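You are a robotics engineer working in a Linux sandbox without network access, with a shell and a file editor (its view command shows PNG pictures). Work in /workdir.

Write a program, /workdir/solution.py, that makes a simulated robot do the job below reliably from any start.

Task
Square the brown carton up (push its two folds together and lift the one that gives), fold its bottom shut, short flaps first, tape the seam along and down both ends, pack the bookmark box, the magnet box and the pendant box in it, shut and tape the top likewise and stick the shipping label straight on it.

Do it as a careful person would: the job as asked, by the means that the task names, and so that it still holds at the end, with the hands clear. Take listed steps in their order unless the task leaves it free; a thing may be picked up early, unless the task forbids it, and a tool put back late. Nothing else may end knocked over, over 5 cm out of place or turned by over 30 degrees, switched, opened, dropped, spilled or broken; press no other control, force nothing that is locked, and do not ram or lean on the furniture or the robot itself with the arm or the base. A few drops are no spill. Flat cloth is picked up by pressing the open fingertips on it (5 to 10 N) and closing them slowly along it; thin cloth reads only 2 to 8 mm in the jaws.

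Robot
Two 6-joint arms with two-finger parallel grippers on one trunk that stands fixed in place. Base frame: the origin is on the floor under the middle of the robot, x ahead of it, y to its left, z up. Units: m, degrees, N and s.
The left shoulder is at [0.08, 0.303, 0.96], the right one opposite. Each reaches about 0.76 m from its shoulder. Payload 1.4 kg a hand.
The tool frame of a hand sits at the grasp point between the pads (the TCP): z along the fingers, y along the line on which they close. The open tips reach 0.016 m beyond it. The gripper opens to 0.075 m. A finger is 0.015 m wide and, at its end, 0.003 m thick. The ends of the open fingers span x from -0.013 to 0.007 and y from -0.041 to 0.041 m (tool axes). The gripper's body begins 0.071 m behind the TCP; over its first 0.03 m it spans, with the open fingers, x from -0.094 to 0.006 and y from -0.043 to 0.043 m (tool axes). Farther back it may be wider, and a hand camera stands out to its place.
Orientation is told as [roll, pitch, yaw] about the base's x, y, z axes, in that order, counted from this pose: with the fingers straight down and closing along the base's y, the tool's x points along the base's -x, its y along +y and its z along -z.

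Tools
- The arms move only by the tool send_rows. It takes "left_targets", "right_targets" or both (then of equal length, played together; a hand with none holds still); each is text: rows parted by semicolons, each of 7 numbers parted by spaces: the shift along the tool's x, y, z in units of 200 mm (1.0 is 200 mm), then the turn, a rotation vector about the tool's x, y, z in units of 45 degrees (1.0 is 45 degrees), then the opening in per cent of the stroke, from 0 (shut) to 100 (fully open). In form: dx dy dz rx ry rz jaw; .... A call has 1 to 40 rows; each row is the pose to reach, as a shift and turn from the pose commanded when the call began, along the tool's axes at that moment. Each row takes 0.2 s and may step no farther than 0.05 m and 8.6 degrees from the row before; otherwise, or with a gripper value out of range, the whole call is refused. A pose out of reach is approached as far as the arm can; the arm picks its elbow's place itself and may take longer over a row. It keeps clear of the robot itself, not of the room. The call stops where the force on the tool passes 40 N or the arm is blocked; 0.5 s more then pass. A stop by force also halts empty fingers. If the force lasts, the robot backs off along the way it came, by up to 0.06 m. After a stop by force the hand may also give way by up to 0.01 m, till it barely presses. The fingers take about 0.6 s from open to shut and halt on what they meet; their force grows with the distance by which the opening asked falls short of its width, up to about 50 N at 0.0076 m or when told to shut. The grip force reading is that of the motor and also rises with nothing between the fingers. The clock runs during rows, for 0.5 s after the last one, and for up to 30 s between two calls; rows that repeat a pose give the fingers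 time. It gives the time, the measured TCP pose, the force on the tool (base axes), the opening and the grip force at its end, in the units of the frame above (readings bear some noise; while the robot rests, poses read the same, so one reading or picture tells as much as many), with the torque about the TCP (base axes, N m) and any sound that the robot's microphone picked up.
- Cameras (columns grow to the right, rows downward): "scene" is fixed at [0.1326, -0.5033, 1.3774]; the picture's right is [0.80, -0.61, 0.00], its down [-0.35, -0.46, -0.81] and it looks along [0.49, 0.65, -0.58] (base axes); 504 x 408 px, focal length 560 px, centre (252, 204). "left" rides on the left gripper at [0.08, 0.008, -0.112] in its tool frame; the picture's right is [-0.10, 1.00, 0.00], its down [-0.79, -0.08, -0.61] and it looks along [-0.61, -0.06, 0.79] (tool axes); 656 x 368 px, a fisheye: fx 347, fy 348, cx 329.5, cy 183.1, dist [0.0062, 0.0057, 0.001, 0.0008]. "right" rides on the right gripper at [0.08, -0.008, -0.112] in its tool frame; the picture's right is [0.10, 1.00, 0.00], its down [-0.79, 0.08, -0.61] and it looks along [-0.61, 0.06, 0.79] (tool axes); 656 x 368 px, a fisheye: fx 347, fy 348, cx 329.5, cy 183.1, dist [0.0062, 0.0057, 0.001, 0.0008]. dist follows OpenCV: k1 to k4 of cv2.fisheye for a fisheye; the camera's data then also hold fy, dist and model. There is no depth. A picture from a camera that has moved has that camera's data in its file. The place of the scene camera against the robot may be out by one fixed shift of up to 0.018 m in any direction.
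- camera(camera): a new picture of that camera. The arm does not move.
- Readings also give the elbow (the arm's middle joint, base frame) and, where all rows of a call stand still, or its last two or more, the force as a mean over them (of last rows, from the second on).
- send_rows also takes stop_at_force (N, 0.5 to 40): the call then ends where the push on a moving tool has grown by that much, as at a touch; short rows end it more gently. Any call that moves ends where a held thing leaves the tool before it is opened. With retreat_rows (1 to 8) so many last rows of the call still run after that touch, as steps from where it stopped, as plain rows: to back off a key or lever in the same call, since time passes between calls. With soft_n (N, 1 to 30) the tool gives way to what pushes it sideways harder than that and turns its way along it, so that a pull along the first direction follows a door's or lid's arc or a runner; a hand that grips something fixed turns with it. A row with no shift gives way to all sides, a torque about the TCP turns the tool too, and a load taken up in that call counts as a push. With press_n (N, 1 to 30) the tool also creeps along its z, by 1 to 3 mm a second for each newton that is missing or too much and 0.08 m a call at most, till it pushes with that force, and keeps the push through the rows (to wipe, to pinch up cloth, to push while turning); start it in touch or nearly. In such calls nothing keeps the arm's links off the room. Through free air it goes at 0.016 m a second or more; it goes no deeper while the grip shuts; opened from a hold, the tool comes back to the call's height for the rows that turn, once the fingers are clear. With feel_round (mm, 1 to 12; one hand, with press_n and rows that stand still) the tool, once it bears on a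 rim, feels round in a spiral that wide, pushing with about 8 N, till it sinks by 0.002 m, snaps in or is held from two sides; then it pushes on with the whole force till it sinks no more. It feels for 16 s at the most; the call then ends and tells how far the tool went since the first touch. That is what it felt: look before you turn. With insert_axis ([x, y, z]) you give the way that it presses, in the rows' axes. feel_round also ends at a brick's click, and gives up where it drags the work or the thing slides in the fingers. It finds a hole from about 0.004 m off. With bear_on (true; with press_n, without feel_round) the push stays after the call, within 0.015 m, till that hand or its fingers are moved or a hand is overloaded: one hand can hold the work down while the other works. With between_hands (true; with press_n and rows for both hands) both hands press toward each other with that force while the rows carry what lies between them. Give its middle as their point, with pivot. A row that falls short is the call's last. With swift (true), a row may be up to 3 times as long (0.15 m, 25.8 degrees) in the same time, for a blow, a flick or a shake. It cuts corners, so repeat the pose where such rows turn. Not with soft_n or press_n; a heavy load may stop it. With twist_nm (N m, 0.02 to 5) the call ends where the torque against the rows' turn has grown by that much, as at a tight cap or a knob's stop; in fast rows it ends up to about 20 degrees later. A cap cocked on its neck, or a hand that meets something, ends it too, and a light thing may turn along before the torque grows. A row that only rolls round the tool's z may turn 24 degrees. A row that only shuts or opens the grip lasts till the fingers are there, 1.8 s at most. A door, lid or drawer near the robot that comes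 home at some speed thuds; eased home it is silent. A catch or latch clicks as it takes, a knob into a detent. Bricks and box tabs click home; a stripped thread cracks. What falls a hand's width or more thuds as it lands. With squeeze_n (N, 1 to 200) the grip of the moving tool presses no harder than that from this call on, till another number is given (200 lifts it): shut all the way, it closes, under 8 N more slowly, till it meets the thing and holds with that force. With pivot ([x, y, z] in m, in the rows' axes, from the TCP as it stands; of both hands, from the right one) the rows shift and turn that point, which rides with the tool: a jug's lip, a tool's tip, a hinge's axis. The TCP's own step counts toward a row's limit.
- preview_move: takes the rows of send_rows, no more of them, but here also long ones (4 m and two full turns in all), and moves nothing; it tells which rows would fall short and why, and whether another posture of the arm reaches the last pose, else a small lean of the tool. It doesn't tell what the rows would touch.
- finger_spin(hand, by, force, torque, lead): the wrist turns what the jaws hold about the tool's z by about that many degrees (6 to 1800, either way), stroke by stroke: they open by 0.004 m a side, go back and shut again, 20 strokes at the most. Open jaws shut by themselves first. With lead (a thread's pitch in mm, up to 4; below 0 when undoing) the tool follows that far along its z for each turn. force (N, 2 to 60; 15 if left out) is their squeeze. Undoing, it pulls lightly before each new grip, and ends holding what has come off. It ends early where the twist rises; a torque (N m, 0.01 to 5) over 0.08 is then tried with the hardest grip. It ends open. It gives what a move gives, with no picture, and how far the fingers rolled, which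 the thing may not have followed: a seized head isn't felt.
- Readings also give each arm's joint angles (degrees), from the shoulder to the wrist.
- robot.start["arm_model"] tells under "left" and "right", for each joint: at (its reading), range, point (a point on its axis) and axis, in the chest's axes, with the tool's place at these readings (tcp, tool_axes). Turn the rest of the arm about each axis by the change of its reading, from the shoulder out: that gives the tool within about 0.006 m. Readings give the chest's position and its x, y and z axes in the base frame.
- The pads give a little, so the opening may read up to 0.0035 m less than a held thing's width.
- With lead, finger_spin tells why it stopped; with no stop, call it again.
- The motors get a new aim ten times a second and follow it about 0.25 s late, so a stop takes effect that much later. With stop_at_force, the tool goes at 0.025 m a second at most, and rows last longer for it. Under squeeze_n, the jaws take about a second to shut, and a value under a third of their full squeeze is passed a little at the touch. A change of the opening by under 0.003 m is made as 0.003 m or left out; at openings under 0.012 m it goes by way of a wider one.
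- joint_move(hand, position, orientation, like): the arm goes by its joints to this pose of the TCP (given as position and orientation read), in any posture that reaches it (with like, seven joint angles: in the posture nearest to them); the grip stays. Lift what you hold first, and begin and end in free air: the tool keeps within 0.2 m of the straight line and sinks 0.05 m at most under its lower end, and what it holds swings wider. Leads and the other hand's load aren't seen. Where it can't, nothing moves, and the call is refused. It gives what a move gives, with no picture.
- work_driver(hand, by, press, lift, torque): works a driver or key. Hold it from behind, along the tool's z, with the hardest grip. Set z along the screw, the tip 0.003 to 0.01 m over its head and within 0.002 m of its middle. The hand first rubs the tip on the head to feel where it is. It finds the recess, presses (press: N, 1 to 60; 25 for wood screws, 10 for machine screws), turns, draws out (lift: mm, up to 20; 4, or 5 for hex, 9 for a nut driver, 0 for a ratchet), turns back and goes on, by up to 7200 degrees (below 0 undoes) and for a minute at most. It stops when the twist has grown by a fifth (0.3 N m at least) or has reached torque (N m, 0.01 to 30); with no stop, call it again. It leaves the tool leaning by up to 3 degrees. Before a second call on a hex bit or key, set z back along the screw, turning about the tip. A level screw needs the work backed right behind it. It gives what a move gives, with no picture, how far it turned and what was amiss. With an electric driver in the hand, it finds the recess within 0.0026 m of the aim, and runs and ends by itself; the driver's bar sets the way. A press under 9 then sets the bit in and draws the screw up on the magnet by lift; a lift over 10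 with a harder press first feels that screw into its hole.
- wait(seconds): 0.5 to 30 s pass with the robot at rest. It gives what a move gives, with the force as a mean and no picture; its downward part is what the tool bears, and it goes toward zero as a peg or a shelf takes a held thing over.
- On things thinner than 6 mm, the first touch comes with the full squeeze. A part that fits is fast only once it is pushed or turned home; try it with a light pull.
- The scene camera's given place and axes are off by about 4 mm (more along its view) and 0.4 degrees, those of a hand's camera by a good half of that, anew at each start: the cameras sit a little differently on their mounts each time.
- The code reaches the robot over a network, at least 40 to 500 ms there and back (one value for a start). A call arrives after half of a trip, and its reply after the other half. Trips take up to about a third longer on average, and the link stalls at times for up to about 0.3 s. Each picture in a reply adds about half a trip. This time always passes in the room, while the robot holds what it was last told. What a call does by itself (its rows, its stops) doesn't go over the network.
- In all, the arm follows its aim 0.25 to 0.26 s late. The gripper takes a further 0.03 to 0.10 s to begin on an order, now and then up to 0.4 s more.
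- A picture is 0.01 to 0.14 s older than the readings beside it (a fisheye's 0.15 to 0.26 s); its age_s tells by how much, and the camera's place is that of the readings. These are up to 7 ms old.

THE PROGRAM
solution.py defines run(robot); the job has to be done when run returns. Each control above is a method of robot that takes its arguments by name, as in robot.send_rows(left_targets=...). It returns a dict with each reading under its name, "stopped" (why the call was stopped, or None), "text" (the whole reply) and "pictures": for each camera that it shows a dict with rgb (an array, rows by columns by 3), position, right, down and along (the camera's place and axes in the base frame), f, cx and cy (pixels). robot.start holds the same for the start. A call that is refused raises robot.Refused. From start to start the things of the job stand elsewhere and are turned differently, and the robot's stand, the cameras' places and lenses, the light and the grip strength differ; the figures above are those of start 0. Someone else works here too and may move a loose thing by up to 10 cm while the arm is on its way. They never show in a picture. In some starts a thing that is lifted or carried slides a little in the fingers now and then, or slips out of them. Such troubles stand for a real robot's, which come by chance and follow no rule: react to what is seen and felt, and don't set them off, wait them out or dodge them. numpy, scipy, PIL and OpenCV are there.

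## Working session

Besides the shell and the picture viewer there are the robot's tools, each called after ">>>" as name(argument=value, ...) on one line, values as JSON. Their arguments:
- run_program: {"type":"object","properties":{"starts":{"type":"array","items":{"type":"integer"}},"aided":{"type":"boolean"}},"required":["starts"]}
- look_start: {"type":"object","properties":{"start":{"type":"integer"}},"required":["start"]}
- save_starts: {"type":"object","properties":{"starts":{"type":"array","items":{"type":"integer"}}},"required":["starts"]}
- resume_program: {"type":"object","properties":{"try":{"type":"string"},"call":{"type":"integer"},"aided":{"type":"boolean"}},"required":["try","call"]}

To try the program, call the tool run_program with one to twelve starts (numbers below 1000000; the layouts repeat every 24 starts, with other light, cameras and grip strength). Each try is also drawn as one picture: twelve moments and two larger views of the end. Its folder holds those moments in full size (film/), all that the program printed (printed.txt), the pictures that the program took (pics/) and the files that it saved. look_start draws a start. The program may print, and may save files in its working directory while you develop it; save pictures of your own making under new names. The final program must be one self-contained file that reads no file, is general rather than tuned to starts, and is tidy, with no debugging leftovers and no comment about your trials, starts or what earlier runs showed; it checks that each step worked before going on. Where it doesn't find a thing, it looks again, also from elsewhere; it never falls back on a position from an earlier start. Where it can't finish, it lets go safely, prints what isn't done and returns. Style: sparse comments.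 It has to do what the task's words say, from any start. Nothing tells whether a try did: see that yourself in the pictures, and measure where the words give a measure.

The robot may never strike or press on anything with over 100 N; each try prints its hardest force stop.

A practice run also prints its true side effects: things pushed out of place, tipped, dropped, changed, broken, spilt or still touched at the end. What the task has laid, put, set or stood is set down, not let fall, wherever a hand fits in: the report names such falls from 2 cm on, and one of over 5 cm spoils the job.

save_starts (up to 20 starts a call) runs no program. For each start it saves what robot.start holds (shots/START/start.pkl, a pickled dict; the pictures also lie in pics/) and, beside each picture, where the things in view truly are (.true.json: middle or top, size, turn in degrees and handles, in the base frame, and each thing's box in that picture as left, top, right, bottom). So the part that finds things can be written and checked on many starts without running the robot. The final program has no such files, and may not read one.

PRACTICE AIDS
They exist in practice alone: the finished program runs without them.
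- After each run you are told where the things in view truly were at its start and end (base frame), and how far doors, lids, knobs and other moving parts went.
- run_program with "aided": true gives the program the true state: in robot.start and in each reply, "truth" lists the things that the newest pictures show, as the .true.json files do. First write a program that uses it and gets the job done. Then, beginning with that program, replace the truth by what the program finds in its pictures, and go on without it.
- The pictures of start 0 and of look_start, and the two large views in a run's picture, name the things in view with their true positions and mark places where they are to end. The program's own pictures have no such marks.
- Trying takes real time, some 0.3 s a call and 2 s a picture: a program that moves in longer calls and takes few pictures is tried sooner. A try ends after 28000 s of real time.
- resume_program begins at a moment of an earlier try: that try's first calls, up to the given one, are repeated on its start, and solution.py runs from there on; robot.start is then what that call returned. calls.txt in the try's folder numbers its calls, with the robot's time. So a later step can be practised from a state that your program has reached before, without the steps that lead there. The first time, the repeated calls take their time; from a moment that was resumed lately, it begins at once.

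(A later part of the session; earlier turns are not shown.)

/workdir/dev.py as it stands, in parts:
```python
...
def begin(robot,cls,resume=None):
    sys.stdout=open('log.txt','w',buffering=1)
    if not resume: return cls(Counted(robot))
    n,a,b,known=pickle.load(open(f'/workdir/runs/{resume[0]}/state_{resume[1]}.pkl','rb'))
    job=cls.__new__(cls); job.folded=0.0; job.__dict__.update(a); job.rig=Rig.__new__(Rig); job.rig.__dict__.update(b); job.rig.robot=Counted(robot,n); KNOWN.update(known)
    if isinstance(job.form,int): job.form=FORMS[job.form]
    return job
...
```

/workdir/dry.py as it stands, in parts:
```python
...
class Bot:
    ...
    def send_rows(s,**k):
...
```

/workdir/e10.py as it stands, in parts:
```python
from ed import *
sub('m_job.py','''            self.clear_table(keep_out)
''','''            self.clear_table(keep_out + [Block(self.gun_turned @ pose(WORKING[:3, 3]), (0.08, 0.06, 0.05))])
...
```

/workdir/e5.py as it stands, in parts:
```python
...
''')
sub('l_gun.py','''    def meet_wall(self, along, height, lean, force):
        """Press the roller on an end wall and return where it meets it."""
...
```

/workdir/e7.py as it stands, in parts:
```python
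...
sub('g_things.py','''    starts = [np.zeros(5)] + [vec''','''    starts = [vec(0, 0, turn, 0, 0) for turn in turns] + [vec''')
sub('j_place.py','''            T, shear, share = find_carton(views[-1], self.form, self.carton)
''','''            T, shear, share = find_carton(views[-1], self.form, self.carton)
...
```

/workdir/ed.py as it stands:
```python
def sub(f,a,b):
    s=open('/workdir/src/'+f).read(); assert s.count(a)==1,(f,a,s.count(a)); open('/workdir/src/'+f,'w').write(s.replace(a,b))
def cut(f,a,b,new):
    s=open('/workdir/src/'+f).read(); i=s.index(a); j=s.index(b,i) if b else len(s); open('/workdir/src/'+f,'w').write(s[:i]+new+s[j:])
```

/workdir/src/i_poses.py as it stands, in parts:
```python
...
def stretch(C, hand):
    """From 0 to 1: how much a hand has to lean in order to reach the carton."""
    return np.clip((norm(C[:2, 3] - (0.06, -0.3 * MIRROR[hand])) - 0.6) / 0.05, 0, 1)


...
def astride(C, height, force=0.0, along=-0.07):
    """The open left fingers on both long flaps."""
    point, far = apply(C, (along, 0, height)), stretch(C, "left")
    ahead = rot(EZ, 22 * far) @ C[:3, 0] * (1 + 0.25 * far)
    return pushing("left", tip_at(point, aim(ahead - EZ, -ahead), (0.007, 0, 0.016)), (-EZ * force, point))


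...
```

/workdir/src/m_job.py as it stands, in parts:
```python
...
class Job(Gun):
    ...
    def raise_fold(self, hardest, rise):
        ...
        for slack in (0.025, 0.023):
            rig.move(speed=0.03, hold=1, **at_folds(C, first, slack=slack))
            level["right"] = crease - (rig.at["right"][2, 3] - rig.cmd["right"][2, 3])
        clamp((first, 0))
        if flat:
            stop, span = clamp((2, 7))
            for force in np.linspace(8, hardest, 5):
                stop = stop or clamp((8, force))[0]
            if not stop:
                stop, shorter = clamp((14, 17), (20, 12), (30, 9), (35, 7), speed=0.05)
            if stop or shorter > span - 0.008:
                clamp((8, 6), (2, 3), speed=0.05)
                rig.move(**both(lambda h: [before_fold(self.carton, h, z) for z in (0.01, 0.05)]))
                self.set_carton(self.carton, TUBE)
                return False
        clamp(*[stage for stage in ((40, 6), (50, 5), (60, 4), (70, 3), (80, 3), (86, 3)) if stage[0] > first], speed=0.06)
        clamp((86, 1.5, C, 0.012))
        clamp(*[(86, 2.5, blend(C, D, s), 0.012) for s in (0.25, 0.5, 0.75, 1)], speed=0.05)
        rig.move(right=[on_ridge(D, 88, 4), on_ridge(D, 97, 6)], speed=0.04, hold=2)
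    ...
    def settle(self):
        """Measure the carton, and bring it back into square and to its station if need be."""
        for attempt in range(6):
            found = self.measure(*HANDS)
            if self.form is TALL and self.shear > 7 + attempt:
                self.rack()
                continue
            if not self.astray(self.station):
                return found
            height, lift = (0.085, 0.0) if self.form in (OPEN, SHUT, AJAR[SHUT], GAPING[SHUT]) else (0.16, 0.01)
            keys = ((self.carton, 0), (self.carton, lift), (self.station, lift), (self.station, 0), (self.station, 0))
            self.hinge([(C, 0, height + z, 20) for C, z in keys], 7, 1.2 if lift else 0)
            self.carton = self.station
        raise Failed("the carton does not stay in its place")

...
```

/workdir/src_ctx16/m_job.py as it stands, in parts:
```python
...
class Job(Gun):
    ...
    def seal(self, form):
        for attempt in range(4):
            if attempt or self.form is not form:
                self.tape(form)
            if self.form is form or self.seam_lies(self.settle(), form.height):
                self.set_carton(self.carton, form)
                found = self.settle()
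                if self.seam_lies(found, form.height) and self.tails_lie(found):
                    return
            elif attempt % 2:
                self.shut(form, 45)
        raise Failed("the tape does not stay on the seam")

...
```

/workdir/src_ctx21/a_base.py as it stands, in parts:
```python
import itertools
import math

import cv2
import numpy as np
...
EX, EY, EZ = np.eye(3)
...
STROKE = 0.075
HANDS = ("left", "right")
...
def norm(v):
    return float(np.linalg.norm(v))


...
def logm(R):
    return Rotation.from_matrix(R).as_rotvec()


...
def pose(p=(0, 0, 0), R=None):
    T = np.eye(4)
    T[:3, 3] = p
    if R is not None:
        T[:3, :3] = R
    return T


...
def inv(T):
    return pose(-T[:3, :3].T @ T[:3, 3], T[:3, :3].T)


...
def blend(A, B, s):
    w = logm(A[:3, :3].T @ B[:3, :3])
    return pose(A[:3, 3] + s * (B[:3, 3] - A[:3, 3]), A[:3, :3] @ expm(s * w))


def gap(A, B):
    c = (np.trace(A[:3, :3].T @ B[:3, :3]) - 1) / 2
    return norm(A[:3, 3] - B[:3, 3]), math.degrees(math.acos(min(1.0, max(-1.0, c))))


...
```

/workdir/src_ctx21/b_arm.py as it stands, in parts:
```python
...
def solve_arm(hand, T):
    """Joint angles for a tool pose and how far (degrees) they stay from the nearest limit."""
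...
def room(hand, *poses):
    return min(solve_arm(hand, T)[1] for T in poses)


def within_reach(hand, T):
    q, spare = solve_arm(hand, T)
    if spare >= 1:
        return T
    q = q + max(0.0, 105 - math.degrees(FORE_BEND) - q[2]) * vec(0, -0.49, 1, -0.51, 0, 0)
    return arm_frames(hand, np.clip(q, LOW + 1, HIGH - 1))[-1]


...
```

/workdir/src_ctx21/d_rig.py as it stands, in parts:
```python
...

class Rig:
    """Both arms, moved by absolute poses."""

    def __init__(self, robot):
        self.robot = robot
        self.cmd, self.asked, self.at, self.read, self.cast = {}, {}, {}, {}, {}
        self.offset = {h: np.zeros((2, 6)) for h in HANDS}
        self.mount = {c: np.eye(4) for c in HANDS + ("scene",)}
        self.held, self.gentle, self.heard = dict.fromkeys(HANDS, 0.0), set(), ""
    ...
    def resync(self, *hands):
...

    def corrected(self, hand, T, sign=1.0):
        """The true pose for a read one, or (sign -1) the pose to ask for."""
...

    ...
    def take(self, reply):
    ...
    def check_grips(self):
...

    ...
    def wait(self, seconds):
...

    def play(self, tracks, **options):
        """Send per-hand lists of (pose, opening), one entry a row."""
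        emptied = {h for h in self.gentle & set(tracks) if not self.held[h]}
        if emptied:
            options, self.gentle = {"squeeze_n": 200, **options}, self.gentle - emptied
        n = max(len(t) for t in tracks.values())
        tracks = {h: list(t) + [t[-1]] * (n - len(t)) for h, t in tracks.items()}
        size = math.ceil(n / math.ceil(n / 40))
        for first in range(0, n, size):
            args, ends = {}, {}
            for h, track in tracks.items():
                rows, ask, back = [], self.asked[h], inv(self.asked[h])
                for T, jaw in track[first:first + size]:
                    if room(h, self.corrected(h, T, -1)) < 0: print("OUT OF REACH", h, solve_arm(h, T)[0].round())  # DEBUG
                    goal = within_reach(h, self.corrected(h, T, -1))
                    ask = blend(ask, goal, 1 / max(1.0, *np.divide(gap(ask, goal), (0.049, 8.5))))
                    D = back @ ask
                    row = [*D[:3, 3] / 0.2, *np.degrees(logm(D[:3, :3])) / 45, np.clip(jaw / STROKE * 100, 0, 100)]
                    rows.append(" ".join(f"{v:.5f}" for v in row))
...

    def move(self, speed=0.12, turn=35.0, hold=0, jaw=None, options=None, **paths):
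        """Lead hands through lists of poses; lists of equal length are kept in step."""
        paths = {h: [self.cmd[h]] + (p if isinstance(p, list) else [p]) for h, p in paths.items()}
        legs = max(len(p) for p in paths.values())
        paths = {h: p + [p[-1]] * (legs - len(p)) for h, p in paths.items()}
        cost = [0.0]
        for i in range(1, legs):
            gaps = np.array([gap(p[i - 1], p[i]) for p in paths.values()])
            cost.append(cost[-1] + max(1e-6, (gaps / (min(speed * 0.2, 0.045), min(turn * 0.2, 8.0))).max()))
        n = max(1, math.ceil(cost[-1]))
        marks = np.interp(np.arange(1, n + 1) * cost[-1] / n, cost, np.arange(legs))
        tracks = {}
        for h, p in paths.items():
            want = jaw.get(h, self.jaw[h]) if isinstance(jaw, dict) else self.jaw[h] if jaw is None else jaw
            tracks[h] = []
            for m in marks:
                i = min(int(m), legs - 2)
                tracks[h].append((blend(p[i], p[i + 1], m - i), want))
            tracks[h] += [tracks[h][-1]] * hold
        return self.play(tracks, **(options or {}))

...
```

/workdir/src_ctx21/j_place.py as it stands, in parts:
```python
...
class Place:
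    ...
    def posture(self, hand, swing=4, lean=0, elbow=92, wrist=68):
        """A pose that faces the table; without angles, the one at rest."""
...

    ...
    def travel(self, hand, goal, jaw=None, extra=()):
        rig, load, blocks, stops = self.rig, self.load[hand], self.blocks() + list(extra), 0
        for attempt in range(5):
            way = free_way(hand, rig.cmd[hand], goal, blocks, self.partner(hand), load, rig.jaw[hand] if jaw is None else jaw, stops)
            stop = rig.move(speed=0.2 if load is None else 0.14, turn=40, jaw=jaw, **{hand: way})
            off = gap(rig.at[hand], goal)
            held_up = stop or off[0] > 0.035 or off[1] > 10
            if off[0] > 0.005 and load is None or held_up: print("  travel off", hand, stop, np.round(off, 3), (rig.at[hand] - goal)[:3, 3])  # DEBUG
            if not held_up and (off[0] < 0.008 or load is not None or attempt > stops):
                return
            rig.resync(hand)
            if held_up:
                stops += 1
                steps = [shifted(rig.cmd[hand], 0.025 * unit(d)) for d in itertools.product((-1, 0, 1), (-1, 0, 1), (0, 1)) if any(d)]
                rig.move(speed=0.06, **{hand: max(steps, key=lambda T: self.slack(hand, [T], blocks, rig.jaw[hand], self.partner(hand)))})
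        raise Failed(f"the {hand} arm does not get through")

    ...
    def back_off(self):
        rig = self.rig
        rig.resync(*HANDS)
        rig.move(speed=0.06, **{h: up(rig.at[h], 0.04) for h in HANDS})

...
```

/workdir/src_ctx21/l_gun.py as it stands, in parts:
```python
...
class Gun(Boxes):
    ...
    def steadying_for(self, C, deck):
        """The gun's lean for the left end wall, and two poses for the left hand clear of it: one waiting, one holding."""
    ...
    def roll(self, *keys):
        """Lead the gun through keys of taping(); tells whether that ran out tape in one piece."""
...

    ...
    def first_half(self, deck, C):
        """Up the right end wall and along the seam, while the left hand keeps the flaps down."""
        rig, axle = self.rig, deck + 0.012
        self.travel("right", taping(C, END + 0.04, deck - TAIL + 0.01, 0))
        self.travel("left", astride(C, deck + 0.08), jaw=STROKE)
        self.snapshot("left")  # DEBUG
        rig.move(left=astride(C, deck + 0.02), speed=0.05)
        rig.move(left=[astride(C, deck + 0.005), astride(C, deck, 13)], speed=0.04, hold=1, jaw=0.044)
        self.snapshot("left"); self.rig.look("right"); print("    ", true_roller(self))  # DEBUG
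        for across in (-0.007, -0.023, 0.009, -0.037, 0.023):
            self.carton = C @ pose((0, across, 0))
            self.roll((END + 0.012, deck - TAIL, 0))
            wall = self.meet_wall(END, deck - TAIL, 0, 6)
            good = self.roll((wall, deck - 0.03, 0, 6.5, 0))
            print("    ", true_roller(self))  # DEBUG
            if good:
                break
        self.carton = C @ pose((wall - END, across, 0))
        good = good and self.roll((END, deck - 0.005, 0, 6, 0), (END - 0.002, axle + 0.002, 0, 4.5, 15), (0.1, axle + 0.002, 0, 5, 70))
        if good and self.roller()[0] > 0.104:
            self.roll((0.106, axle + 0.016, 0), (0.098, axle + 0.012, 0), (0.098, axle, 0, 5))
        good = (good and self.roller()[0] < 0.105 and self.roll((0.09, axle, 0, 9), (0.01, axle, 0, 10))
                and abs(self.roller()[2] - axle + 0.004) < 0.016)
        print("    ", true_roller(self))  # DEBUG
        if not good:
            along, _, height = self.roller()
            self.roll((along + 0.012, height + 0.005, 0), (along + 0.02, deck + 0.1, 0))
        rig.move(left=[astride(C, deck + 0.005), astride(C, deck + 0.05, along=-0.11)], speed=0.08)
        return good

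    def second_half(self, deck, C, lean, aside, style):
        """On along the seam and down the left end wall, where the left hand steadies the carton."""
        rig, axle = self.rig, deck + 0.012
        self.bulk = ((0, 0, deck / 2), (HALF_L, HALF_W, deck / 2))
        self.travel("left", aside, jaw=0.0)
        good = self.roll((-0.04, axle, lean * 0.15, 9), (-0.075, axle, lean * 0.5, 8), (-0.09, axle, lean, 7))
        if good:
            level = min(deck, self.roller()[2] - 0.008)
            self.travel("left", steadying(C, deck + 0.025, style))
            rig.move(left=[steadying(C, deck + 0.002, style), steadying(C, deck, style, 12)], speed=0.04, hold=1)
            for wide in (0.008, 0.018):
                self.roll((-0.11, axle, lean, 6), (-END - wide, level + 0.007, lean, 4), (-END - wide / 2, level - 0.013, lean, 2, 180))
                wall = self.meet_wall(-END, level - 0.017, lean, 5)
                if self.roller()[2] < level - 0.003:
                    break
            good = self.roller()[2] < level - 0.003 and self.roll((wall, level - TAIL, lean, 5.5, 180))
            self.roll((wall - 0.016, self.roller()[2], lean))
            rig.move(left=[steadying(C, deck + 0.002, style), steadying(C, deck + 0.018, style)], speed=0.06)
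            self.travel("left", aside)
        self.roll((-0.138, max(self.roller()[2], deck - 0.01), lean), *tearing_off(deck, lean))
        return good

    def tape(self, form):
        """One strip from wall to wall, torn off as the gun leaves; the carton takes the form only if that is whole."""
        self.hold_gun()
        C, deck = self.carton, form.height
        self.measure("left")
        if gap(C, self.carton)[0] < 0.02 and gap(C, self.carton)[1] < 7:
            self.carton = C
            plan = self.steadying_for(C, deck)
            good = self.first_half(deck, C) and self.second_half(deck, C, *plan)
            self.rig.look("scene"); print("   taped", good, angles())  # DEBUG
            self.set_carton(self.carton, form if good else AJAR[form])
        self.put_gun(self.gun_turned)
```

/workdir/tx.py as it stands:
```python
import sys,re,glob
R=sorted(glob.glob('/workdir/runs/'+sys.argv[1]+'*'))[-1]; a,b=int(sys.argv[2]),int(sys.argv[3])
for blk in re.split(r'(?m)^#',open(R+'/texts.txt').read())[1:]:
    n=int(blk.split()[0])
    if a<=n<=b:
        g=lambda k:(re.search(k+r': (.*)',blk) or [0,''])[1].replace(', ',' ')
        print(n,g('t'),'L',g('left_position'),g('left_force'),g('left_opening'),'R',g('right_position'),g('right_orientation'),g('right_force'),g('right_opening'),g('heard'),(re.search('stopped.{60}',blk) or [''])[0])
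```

```bash
cd /workdir && grep -h "out of reach" runs/1[01]*/texts.txt runs/09*/texts.txt | sed 's/[0-9.]\+/N/g' | sort | uniq -c | sort -rn | cut -c1-330 | head; for d in runs/09* runs/1[01]*; do c=$(grep -c "out of reach" $d/texts.txt 2>/dev/null); [ "${c:-0}" -gt 0 ] && echo -n "$d:$c "; done; echo; python3 tx.py 113_start1030 844 862 | cut -c1-140; grep -A25 '^#848' runs/113_start1030/texts.txt | grep "out of reach"
```

```text
     79 right hand out of reach, approached as far as the arm can: row N (row N: the arm would meet the other arm; short by N m and N degrees)
     11 left hand out of reach, approached as far as the arm can: row N (row N: the arm would meet the other arm; short by N m and N degrees)
      9 right hand out of reach, approached as far as the arm can: row N (row N: the arm would meet the robot's body; short by N m and N degrees)
      4 right hand out of reach, approached as far as the arm can: row N (row N: joint N, N at its end (N is at the shoulder); short by N m and N degrees)
      1 right hand out of reach, approached as far as the arm can: row N (row N: the arm is stretched; short by N m and N degrees)
      1 right hand out of reach, approached as far as the arm can: row N (row N: joint N at its end (N is at the shoulder); short by N m and N degrees)
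runs/093_start61:3 runs/095_start71:1 runs/104_start80:1 runs/107_start1017:1 runs/107_start102:1 runs/107_start1031:12 runs/109_start1016:2 runs/111_start1030:11 runs/112_start1030:4 runs/113_start1030:69 
844 1811.4 L [0.2328 0.0654 1.2386] [0.6 0.1 -1.1] 0.0 R [0.4284 -0.0637 1.0498] [-96.5 -61.6 101.1] [0.8 -1.0 3.3] 0.0218 rip rip rip 
845 1816.8 L [0.2328 0.0654 1.2386] [0.8 -0.7 -0.7] 0.0 R [0.4117 0.07 0.9531] [-92.2 -18.7 96.5] [-0.5 -3.0 3.1] 0.0218 rip 
846 1820.7 L [0.4087 -0.1927 0.893] [-2.4 3.3 -0.2] 0.0 R [0.4115 0.0702 0.9531] [-92.2 -18.7 96.5] [-0.6 -2.5 2.7] 0.0218  
847 1823.7 L [0.4044 -0.189 0.8635] [-0.4 1.9 16.5] 0.0 R [0.4114 0.0703 0.9531] [-92.2 -18.8 96.5] [-0.8 -1.3 2.1] 0.0218  
848 1825.7 L [0.4043 -0.189 0.8635] [0.1 1.6 15.9] 0.0 R [0.4092 0.0956 0.9527] [-92.4 -18.5 96.4] [0.2 1.4 0.8] 0.0218 rip 
849 1827.1 L [0.4043 -0.189 0.8635] [-0.1 0.4 16.1] 0.0 R [0.4095 0.0962 0.9466] [-92.0 -16.8 96.1] [-1.2 -1.1 2.0] 0.0218  
850 1828.4 L [0.4043 -0.189 0.8635] [-1.7 1.2 16.4] 0.0 R [0.4095 0.0962 0.9466] [-92.0 -16.8 96.1] [-1.3 -0.8 3.3] 0.0218  
851 1830.3 L [0.4042 -0.1891 0.8634] [-1.0 1.6 16.0] 0.0 R [0.4105 0.0967 0.9522] [-93.0 -19.1 95.8] [-1.0 -3.2 5.6] 0.0218  
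852 1831.7 L [0.4042 -0.1891 0.8634] [-0.5 1.3 16.8] 0.0 R [0.4105 0.0967 0.9522] [-93.0 -19.1 95.8] [-0.9 -2.6 4.1] 0.0218  
853 1832.9 L [0.4042 -0.1891 0.8634] [-0.2 0.9 15.0] 0.0 R [0.4105 0.0967 0.9522] [-93.0 -19.1 95.8] [-1.8 -2.3 5.2] 0.0218  
854 1834.1 L [0.4042 -0.1891 0.8634] [0.2 0.8 15.5] 0.0 R [0.4105 0.0967 0.9522] [-93.0 -19.1 95.8] [-0.3 -2.0 5.6] 0.0218  
855 1836.3 L [0.4055 -0.1933 0.8824] [-0.3 1.1 -1.3] 0.0 R [0.4104 0.0968 0.9523] [-93.0 -19.1 95.8] [-1.3 -1.7 4.8] 0.0218  
856 1841.7 L [0.2334 0.0669 1.2378] [-0.3 0.2 -0.2] 0.0 R [0.4105 0.0969 0.9524] [-93.0 -19.2 95.8] [-0.6 -2.2 4.2] 0.0218  
857 1847.3 L [0.2335 0.0667 1.2374] [0.0 -0.3 0.4] 0.0 R [0.4212 0.0068 1.0579] [-96.5 -57.9 100.4] [0.4 1.5 -5.9] 0.0218  
858 1852.9 L [0.2335 0.0667 1.2374] [-1.0 0.4 -0.1] 0.0 R [0.4407 -0.1541 1.1161] [-140.1 -83.9 144.2] [2.0 1.1 -3.8] 0.0218  
860 1861.8 L [0.2335 0.0668 1.2375] [0.0 -0.6 -1.0] 0.0 R [0.2045 -0.7307 0.7623] [13.7 13.3 -158.0] [2.5 0.9 6.6] 0.0218 snap stopped in ro
861 1863.3 L [0.2335 0.0668 1.2375] [0.0 -0.4 0.2] 0.0 R [0.2046 -0.7307 0.7627] [13.8 12.9 -157.9] [2.7 -0.9 6.2] 0.0218  
862 1864.9 L [0.2335 0.0668 1.2375] [0.0 -0.7 -0.4] 0.0 R [0.1899 -0.7281 0.7734] [11.4 7.7 -159.1] [0.2 -0.4 -4.7] 0.0218  
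right hand out of reach, approached as far as the arm can: row 4 (row 4: the arm would meet the other arm; short by 0.005 m and 1.0 degrees)
```

```bash
cd /workdir && for f in runs/109*/log.txt runs/11[123]*/log.txt; do echo -n "$(basename $(dirname $f)): $(grep -c 'travel off' $f)/$(grep -c 'stopped in' $f)  "; done; echo; grep -n "def within_reach" -A14 src/b_arm.py; cat > solution.py <<'E'
import sys; sys.path.insert(0,'/workdir')
from dev import *
def run(robot):
    job=begin(robot,Job); rig=job.rig; job.rest=None
    R=rig.robot
    def home():
        rig.resync(*HANDS); rig.move(hold=2,left=job.posture('left'),right=job.posture('right'))
    def rows(h,d,n):
        D=rig.asked[h][:3,:3].T@np.array(d)/0.2
        return '; '.join('%f %f %f 0 0 0 0'%tuple(D*(k+1)/n) for k in range(n))
    for dl,dr in (((0,0,-0.1),(0.5,0,0.1)),((0,-0.3,0),(0,0.3,0)),((0,0,-0.1),(-0.4,0.3,0))):
        home(); a={h:rig.read[h][:3,3].copy() for h in HANDS}
        r=rig.take(R.send_rows(left_targets=rows('left',dl,20),right_targets=rows('right',dr,20)))
        print([l for l in r['text'].splitlines() if 'reach' in l or 'stop' in l])
        for h,d in zip(HANDS,(dl,dr)): m=rig.read[h][:3,3]-a[h]; print(h,m,'rows',m@d/np.dot(d,d)*20,'row len',norm(d)/20)
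E
```

```text
109_start1010: 0/0  109_start1011: 0/2  109_start1012: 8/1  109_start1016: 8/0  109_start1017: 0/0  109_start1023: 1/2  109_start1024: 3/1  109_start1027: 14/1  109_start1028: 0/0  109_start1031: 10/1  111_start1030: 8/2  111_start1041: 1/4  111_start1049: 0/2  111_start1054: 0/0  112_start1030: 54/5  112_start1050: 9/1  112_start1054: 0/0  112_start1078: 23/0  113_start1030: 77/9  
54:def within_reach(hand, T):
55-    q, spare = solve_arm(hand, T)
56-    if spare >= 1:
57-        return T
58-    q = q + max(0.0, 105 - math.degrees(FORE_BEND) - q[2]) * vec(0, -0.49, 1, -0.51, 0, 0)
59-    return arm_frames(hand, np.clip(q, LOW + 1, HIGH - 1))[-1]
60-
61-
62-def jacobian(hand, q):
63-    """Columns: TCP shift (m) and turn (rad) for one radian of each joint."""
64-    T = arm_frames(hand, q)[-1]
65-    J = np.zeros((6, 6))
66-    for i in range(6):
67-        U = arm_frames(hand, q + 0.01 * np.eye(6)[i])[-1]
68-        J[:, i] = np.r_[U[:3, 3] - T[:3, 3], logm(U[:3, :3] @ T[:3, :3].T)] / math.radians(0.01)
```

>>> run_program(starts=[1050], aided=true)

```text
start 1050: the program ran to its end; ended at 18 s after 6 calls; force stops 0; side effects: none; picture: runs/114_start1050/film.png
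truly, at the start (base frame, m): brown carton middle [0.446, -0.099, 0.742], turned -74.0 degrees; bookmark box middle [0.443, 0.173, 0.751], turned 104.0 degrees; brown carton inside top [0.404, -0.111, 0.818], turned -74.0 degrees; magnet box middle [0.319, 0.195, 0.755], turned -89.0 degrees; pendant box middle [0.604, 0.066, 0.757], turned -29.0 degrees; shipping label middle [0.591, 0.194, 0.815], turned -93.0 degrees; brown carton left bottom flap middle [0.355, -0.089, 0.748], turned to 0.0 degrees (shut 90.0, open 0.0); brown carton front bottom flap middle [0.361, -0.124, 0.742], turned to 0.0 degrees (shut 90.0, open 0.0); brown carton back bottom flap middle [0.403, -0.267, 0.751], turned to 0.0 degrees (shut 90.0, open 0.0); brown carton left wall middle [0.437, -0.065, 0.748], turned to 2.0 degrees (shut 90.0, open 0.0); label feeder middle [0.617, 0.192, 0.777], turned -93.0 degrees; brown carton back wall middle [0.488, -0.243, 0.751], turned to 178.0 degrees (shut 90.0, open 0.0); brown carton left top flap middle [0.518, -0.041, 0.748], turned to 0.0 degrees (shut 90.0, open 0.0); brown carton front top flap middle [0.532, -0.074, 0.742], turned to 0.0 degrees (shut 90.0, open 0.0); brown carton back top flap middle [0.574, -0.218, 0.751], turned to 0.0 degrees (shut 90.0, open 0.0)
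truly, at the end (base frame, m): brown carton middle [0.446, -0.099, 0.742], turned -74.0 degrees; bookmark box middle [0.443, 0.173, 0.751], turned 104.0 degrees; brown carton inside top [0.404, -0.111, 0.818], turned -74.0 degrees; magnet box middle [0.319, 0.195, 0.755], turned -89.0 degrees; pendant box middle [0.604, 0.066, 0.757], turned -29.0 degrees; shipping label middle [0.591, 0.194, 0.815], turned -93.0 degrees; label feeder middle [0.617, 0.192, 0.777], turned -93.0 degrees; brown carton left wall middle [0.437, -0.065, 0.748], turned to 2.0 degrees (shut 90.0, open 0.0); brown carton left top flap middle [0.518, -0.041, 0.748], turned to 0.0 degrees (shut 90.0, open 0.0); brown carton left bottom flap middle [0.355, -0.089, 0.748], turned to 0.0 degrees (shut 90.0, open 0.0); brown carton front bottom flap middle [0.361, -0.124, 0.742], turned to 0.0 degrees (shut 90.0, open 0.0); brown carton front top flap middle [0.532, -0.074, 0.742], turned to 0.0 degrees (shut 90.0, open 0.0)
truly, parts that move: brown carton left bottom flap turns from 90 (shut) to 0 (open) degrees: 0 at the start, 0 to 0 on the way, 0 at the end; brown carton front bottom flap turns from 90 (shut) to 0 (open) degrees: 0 at the start, 0 to 0 on the way, 0 at the end; brown carton back bottom flap turns from 90 (shut) to 0 (open) degrees: 0 at the start, 0 to 0 on the way, 0 at the end; brown carton left wall turns from 90 (shut) to 0 (open) degrees: 2 at the start, 2 to 2 on the way, 2 at the end; brown carton back wall turns from 90 (shut) to 0 (open) degrees: 178 at the start, 178 to 178 on the way, 178 at the end; brown carton left top flap turns from 90 (shut) to 0 (open) degrees: 0 at the start, 0 to 0 on the way, 0 at the end; brown carton front top flap turns from 90 (shut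) to 0 (open) degrees: 0 at the start, 0 to 0 on the way, 0 at the end; brown carton back top flap turns from 90 (shut) to 0 (open) degrees: 0 at the start, 0 to 0 on the way, 0 at the end
```

```bash
cd /workdir && grep -v '!#' runs/114*/log.txt | cut -c1-400
```

```text
['right hand out of reach, approached as far as the arm can: row 6 (row 6: joint 4 at its end (1 is at the shoulder); short by 0.019 m and 0.0 degrees)']
left [ 0.001  0.002 -0.03 ] rows 5.91999999999997 row len 0.005
right [ 0.133 -0.     0.026] rows 5.317692307692308 row len 0.025495097567963927
['stops so far: 1', 'stopped in row 15 (left hand): the arm was blocked (arm near the other arm); the commanded pose is now the measured one']
left [ 0.001 -0.187  0.   ] rows 12.46 row len 0.015
right [0.    0.187 0.002] rows 12.440000000000001 row len 0.015
['right hand out of reach, approached as far as the arm can: row 16 (row 16: joint 4 at its end (1 is at the shoulder); short by 0.026 m and 0.0 degrees)', 'stops so far: 1']
left [-0.002 -0.002 -0.077] rows 15.400000000000011 row len 0.005
right [-0.301  0.227 -0.001] rows 15.096800000000002 row len 0.025
```

```bash
cd /workdir && for r in 112_start1050 109_start1027 109_start1016; do grep -n 'travel off\|stopped in\|^-- \|out of reach' runs/$r/log.txt | sed 's/  */ /g' | cut -c1-100 | grep -A30 -m1 -B1 'travel off\|stopped\|out of'; echo; done
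```

```text
11:-- 1 making room 07:01:14
15: !#95 {'stopped in row 5 (right hand)': "the force on the tool changed by as much as was asked; t
19:-- 2 squaring the carton up 07:02:21
48:-- 3 standing it bottom up 07:03:57
67:-- 4 shutting its bottom 07:04:28
90: travel off right None [0.006 0.544] [-0.003 -0.004 0.003]
103:-- 5 taping its bottom 07:06:48
117: travel off left None [0.005 0.396] [-0.005 -0.003 0. ]
138:-- 6 turning it over 07:09:25
164: travel off left None [0.005 0.535] [0.005 0. 0.001]
192:-- 7 packing the bookmark box 07:10:39
196: travel off right None [0.007 1.173] [0.003 0.001 0.007]
198: travel off right None [0.006 1.082] [0.003 0.002 0.005]
205:-- 8 packing the magnet box 07:11:39
209: travel off right None [0.005 1.026] [0.003 0.004 0. ]
211: travel off right None [0.008 1.19 ] [0.005 0.001 0.006]
218:-- 9 packing the pendant box 07:12:39
227:-- 10 shutting its top 07:13:17
251:-- 11 taping its top 07:15:09
283:-- 12 putting the tape gun back 07:17:47
284: travel off right None [0.007 1.156] [-0.006 -0.002 -0.004]
285: travel off right None [0.007 0.478] [-0.007 -0.001 -0.001]
289:-- 13 sticking the label on 07:18:10
296:-- 14 tidying up 07:19:37

1:-- 0 finding the things 05:31:20
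2: travel off left None [0.006 0.313] [0.002 0.005 0.001]
12:-- 1 making room 05:32:53
13: travel off right None [0.005 0.755] [ 0.004 -0.003 0. ]
17: travel off left None [0.008 1.184] [ 0.002 -0.001 0.007]
18: !#95 {'stopped in row 2 (left hand)': "the force on the tool changed by as much as was asked; th
22: travel off left None [0.008 1.476] [-0.002 0.002 -0.008]
26:-- 2 squaring the carton up 05:34:49
27: travel off left None [0.005 0.838] [ 0.003 -0.004 0.002]
56:-- 3 standing it bottom up 05:36:20
73:-- 4 shutting its bottom 05:36:49
74: travel off right None [0.005 0.642] [ 0.002 -0.002 -0.005]
77: travel off right None [0.006 0.313] [-0.005 -0.001 -0.003]
98:-- 5 taping its bottom 05:38:24
114: travel off left None [0.006 0.67 ] [ 0.003 -0.001 0.005]
119: travel off left None [0.006 0.74 ] [ 0.001 0.003 -0.005]
133:-- 6 turning it over 05:41:19
160: travel off left None [0.006 0.808] [ 0.005 -0.001 0.002]
183:-- 7 packing the bookmark box 05:42:37
194:-- 8 packing the magnet box 05:43:55
205:-- 9 packing the pendant box 05:44:58
220:-- 10 shutting its top 05:46:25
225: travel off right None [0.005 0.549] [-0.002 -0.005 0.001]
226: travel off left None [0.006 0.57 ] [ 0.002 -0.001 0.005]
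247:-- 11 taping its top 05:48:35
269: travel off left None [0.006 0.59 ] [ 0.005 -0.002 0. ]
278:-- 12 putting the tape gun back 05:51:32
282:-- 13 sticking the label on 05:52:00
283: travel off left None [0.006 0.889] [ 0.005 -0.003 0.001]
290:-- 14 clearing the hands 05:53:21

11:-- 1 making room 05:33:22
14: travel off right None [0.005 0.636] [0.001 0.002 0.005]
19:-- 2 squaring the carton up 05:34:30
69:-- 3 standing it bottom up 05:37:13
86:-- 4 shutting its bottom 05:37:49
110:-- 5 taping its bottom 05:39:33
127: !#314 {'left hand out of reach, approached as far as the arm can': 'row 10 (row 10: the arm wou
128: travel off left out of reach [ 0.123 16.879] [0.022 0.053 0.109]
144:-- 6 turning it over 05:42:54
193:-- 7 packing the bookmark box 05:44:15
204:-- 8 packing the magnet box 05:45:31
215:-- 9 packing the pendant box 05:46:46
224:-- 10 shutting its top 05:47:32
249:-- 11 taping its top 05:49:47
265: !#554 {'left hand out of reach, approached as far as the arm can': 'row 21 (row 21: the arm wou
266: travel off left out of reach [ 0.273 58.356] [-0.055 -0.06 0.26 ]
274: travel off left None [0.005 0.642] [-0.003 0.003 -0.003]
283:-- 12 putting the tape gun back 05:53:30
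287:-- 13 sticking the label on 05:54:00
288: travel off left None [0.005 0.879] [-0.003 0.003 -0.003]
292: travel off left None [0.006 0.735] [-0.005 0.003 -0.003]
297: travel off left None [0.006 0.732] [-0.004 0.004 -0.002]
298: travel off left None [0.007 1.243] [-0.005 0.005 -0.003]
304:-- 14 clearing the hands 05:56:01
```

```bash
cd /workdir && head -22 src/a_base.py && cat > e11.py <<'E'
from ed import *
cut('d_rig.py','''            args, ends = {}, {}
''','''    def move(self''','''            args, sent = {}, {}
            for h, track in tracks.items():
                rows, ask, back = [], self.asked[h], inv(self.asked[h])
                sent[h] = [(self.cmd[h], ask, self.jaw[h])]
                for T, jaw in track[first:first + size]:
                    if room(h, self.corrected(h, T, -1)) < 0: print("OUT OF REACH", h, solve_arm(h, T)[0].round())  # DEBUG
                    goal = within_reach(h, self.corrected(h, T, -1))
                    ask = blend(ask, goal, 1 / max(1.0, *np.divide(gap(ask, goal), (0.049, 8.5))))
                    D = back @ ask
                    row = [*D[:3, 3] / 0.2, *np.degrees(logm(D[:3, :3])) / 45, np.clip(jaw / STROKE * 100, 0, 100)]
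                    rows.append(" ".join(f"{v:.5f}" for v in row))
                    sent[h].append((T, ask, jaw))
                args[h + "_targets"] = "; ".join(rows)
            reply = self.take(self.robot.send_rows(**args, **options))
            short = [(h, int(row), float(far), float(turn)) for h, row, far, turn in SHORT_ROW.findall(reply["text"]) if h in tracks]
            for h in tracks:
                self.cmd[h], self.asked[h], self.jaw[h] = sent[h][short[0][1] if short else -1]
            self.check_grips()
            if reply["stopped"]:
                self.wait(0.5)
                self.resync(*HANDS)
                return reply["stopped"]
            # A row that falls short ends the call for both hands.
            for h, row, *missing in short:
                before = sent[h][row - 1][1]
                share = np.dot(missing, (1, 0.002)) / (np.dot(gap(before, self.asked[h]), (1, 0.002)) + 1e-6)
                self.asked[h] = blend(self.asked[h], before, min(share, 1.0))
                self.cmd[h] = self.corrected(h, self.asked[h])
            if short:
                return "out of reach"
        return None

''')
sub('d_rig.py','''class Rig:''','''SHORT_ROW = re.compile(r"(left|right) hand out of reach.*?row (\\d+).*?short by ([\\d.]+) m and ([\\d.]+) deg")


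class Rig:''')
sub('a_base.py','import math\n','import math\nimport re\n')
sub('l_gun.py','''            good = self.roll((wall, deck - 0.03, 0, 6.5, 0))
''','''            good = self.roll((wall, deck - 0.03, 0, 6.5, 0)) or rig.heard.endswith("rip")
''')
sub('l_gun.py','astride(C, deck, 13)]','astride(C, deck, 13 + 5 * stretch(C, "left"))]')
sub('l_gun.py','''    def second_half(self, deck, C, lean, aside, style):
        """On along the seam and down the left end wall, where the left hand steadies the carton."""
        rig, axle = self.rig, deck + 0.012
''','''    def second_half(self, deck, C):
        """On along the seam and down the left end wall, where the left hand steadies the carton."""
        rig, axle = self.rig, deck + 0.012
        C = C @ pose(EX * min(0, (inv(C) @ self.carton)[0, 3] + 0.004))
        lean, aside, style = self.steadying_for(C, deck)
''')
sub('l_gun.py','''            plan = self.steadying_for(C, deck)
            good = self.first_half(deck, C) and self.second_half(deck, C, *plan)
''','''            good = self.first_half(deck, C) and self.second_half(deck, C)
''')
sub('m_job.py','''        for attempt in range(6):
            if attempt or self.form is not form:''','''        for attempt in range(4):
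            if attempt or self.form is not form:''')
E
cat ed.py; python3 e11.py; sed -n '/def play/,/def move/p' src/d_rig.py | tail -22
```

```text
import itertools
import math

import cv2
import numpy as np
from scipy.optimize import least_squares
from scipy.spatial.transform import Rotation

TABLE = 0.74
EX, EY, EZ = np.eye(3)
DOWN = np.diag([-1.0, 1.0, -1.0])
STROKE = 0.075
HANDS = ("left", "right")


class Failed(Exception):
    pass


class Slipped(Failed):
    pass

def sub(f,a,b):
    s=open('/workdir/src/'+f).read(); assert s.count(a)==1,(f,a,s.count(a)); open('/workdir/src/'+f,'w').write(s.replace(a,b))
def cut(f,a,b,new):
    s=open('/workdir/src/'+f).read(); i=s.index(a); j=s.index(b,i) if b else len(s); open('/workdir/src/'+f,'w').write(s[:i]+new+s[j:])
                    sent[h].append((T, ask, jaw))
                args[h + "_targets"] = "; ".join(rows)
            reply = self.take(self.robot.send_rows(**args, **options))
            short = [(h, int(row), float(far), float(turn)) for h, row, far, turn in SHORT_ROW.findall(reply["text"]) if h in tracks]
            for h in tracks:
                self.cmd[h], self.asked[h], self.jaw[h] = sent[h][short[0][1] if short else -1]
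            self.check_grips()
            if reply["stopped"]:
                self.wait(0.5)
                self.resync(*HANDS)
                return reply["stopped"]
            # A row that falls short ends the call for both hands.
            for h, row, *missing in short:
                before = sent[h][row - 1][1]
                share = np.dot(missing, (1, 0.002)) / (np.dot(gap(before, self.asked[h]), (1, 0.002)) + 1e-6)
                self.asked[h] = blend(self.asked[h], before, min(share, 1.0))
                self.cmd[h] = self.corrected(h, self.asked[h])
            if short:
                return "out of reach"
        return None

    def move(self, speed=0.12, turn=35.0, hold=0, jaw=None, options=None, **paths):
```

```bash
cd /workdir && cat > e12.py <<'E'
from ed import *
sub('j_place.py','''            rig.resync(hand)
            if held_up:''','''            if not stop:
                rig.resync(hand)
            if held_up:''')
sub('j_place.py','''        rig = self.rig
        rig.resync(*HANDS)
        rig.move(speed=0.06, **{h: up(rig.at[h], 0.04) for h in HANDS})''','''        self.rig.move(speed=0.06, **{h: up(self.rig.at[h], 0.04) for h in HANDS})''')
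E
python3 e12.py; python3 dry.py 22 5 | cut -c1-250; ./go.sh
```

```text
22 cpu 46 sim 944 calls 366 ok D (429 -304 -105) slid 113 25  (-1, 0, 30, 0) 0.012062159414467505 [0. 0. 0.]
     5 odd: making ro:NOVIEW flat carton left .. sticking :NOVIEW label left
 5 cpu 39 sim 875 calls 353 ok D (459 -128 -99) slid 58 14  (-1, 0, 30, 0) 0.047794988257395574 [0. 0. 0.]
```

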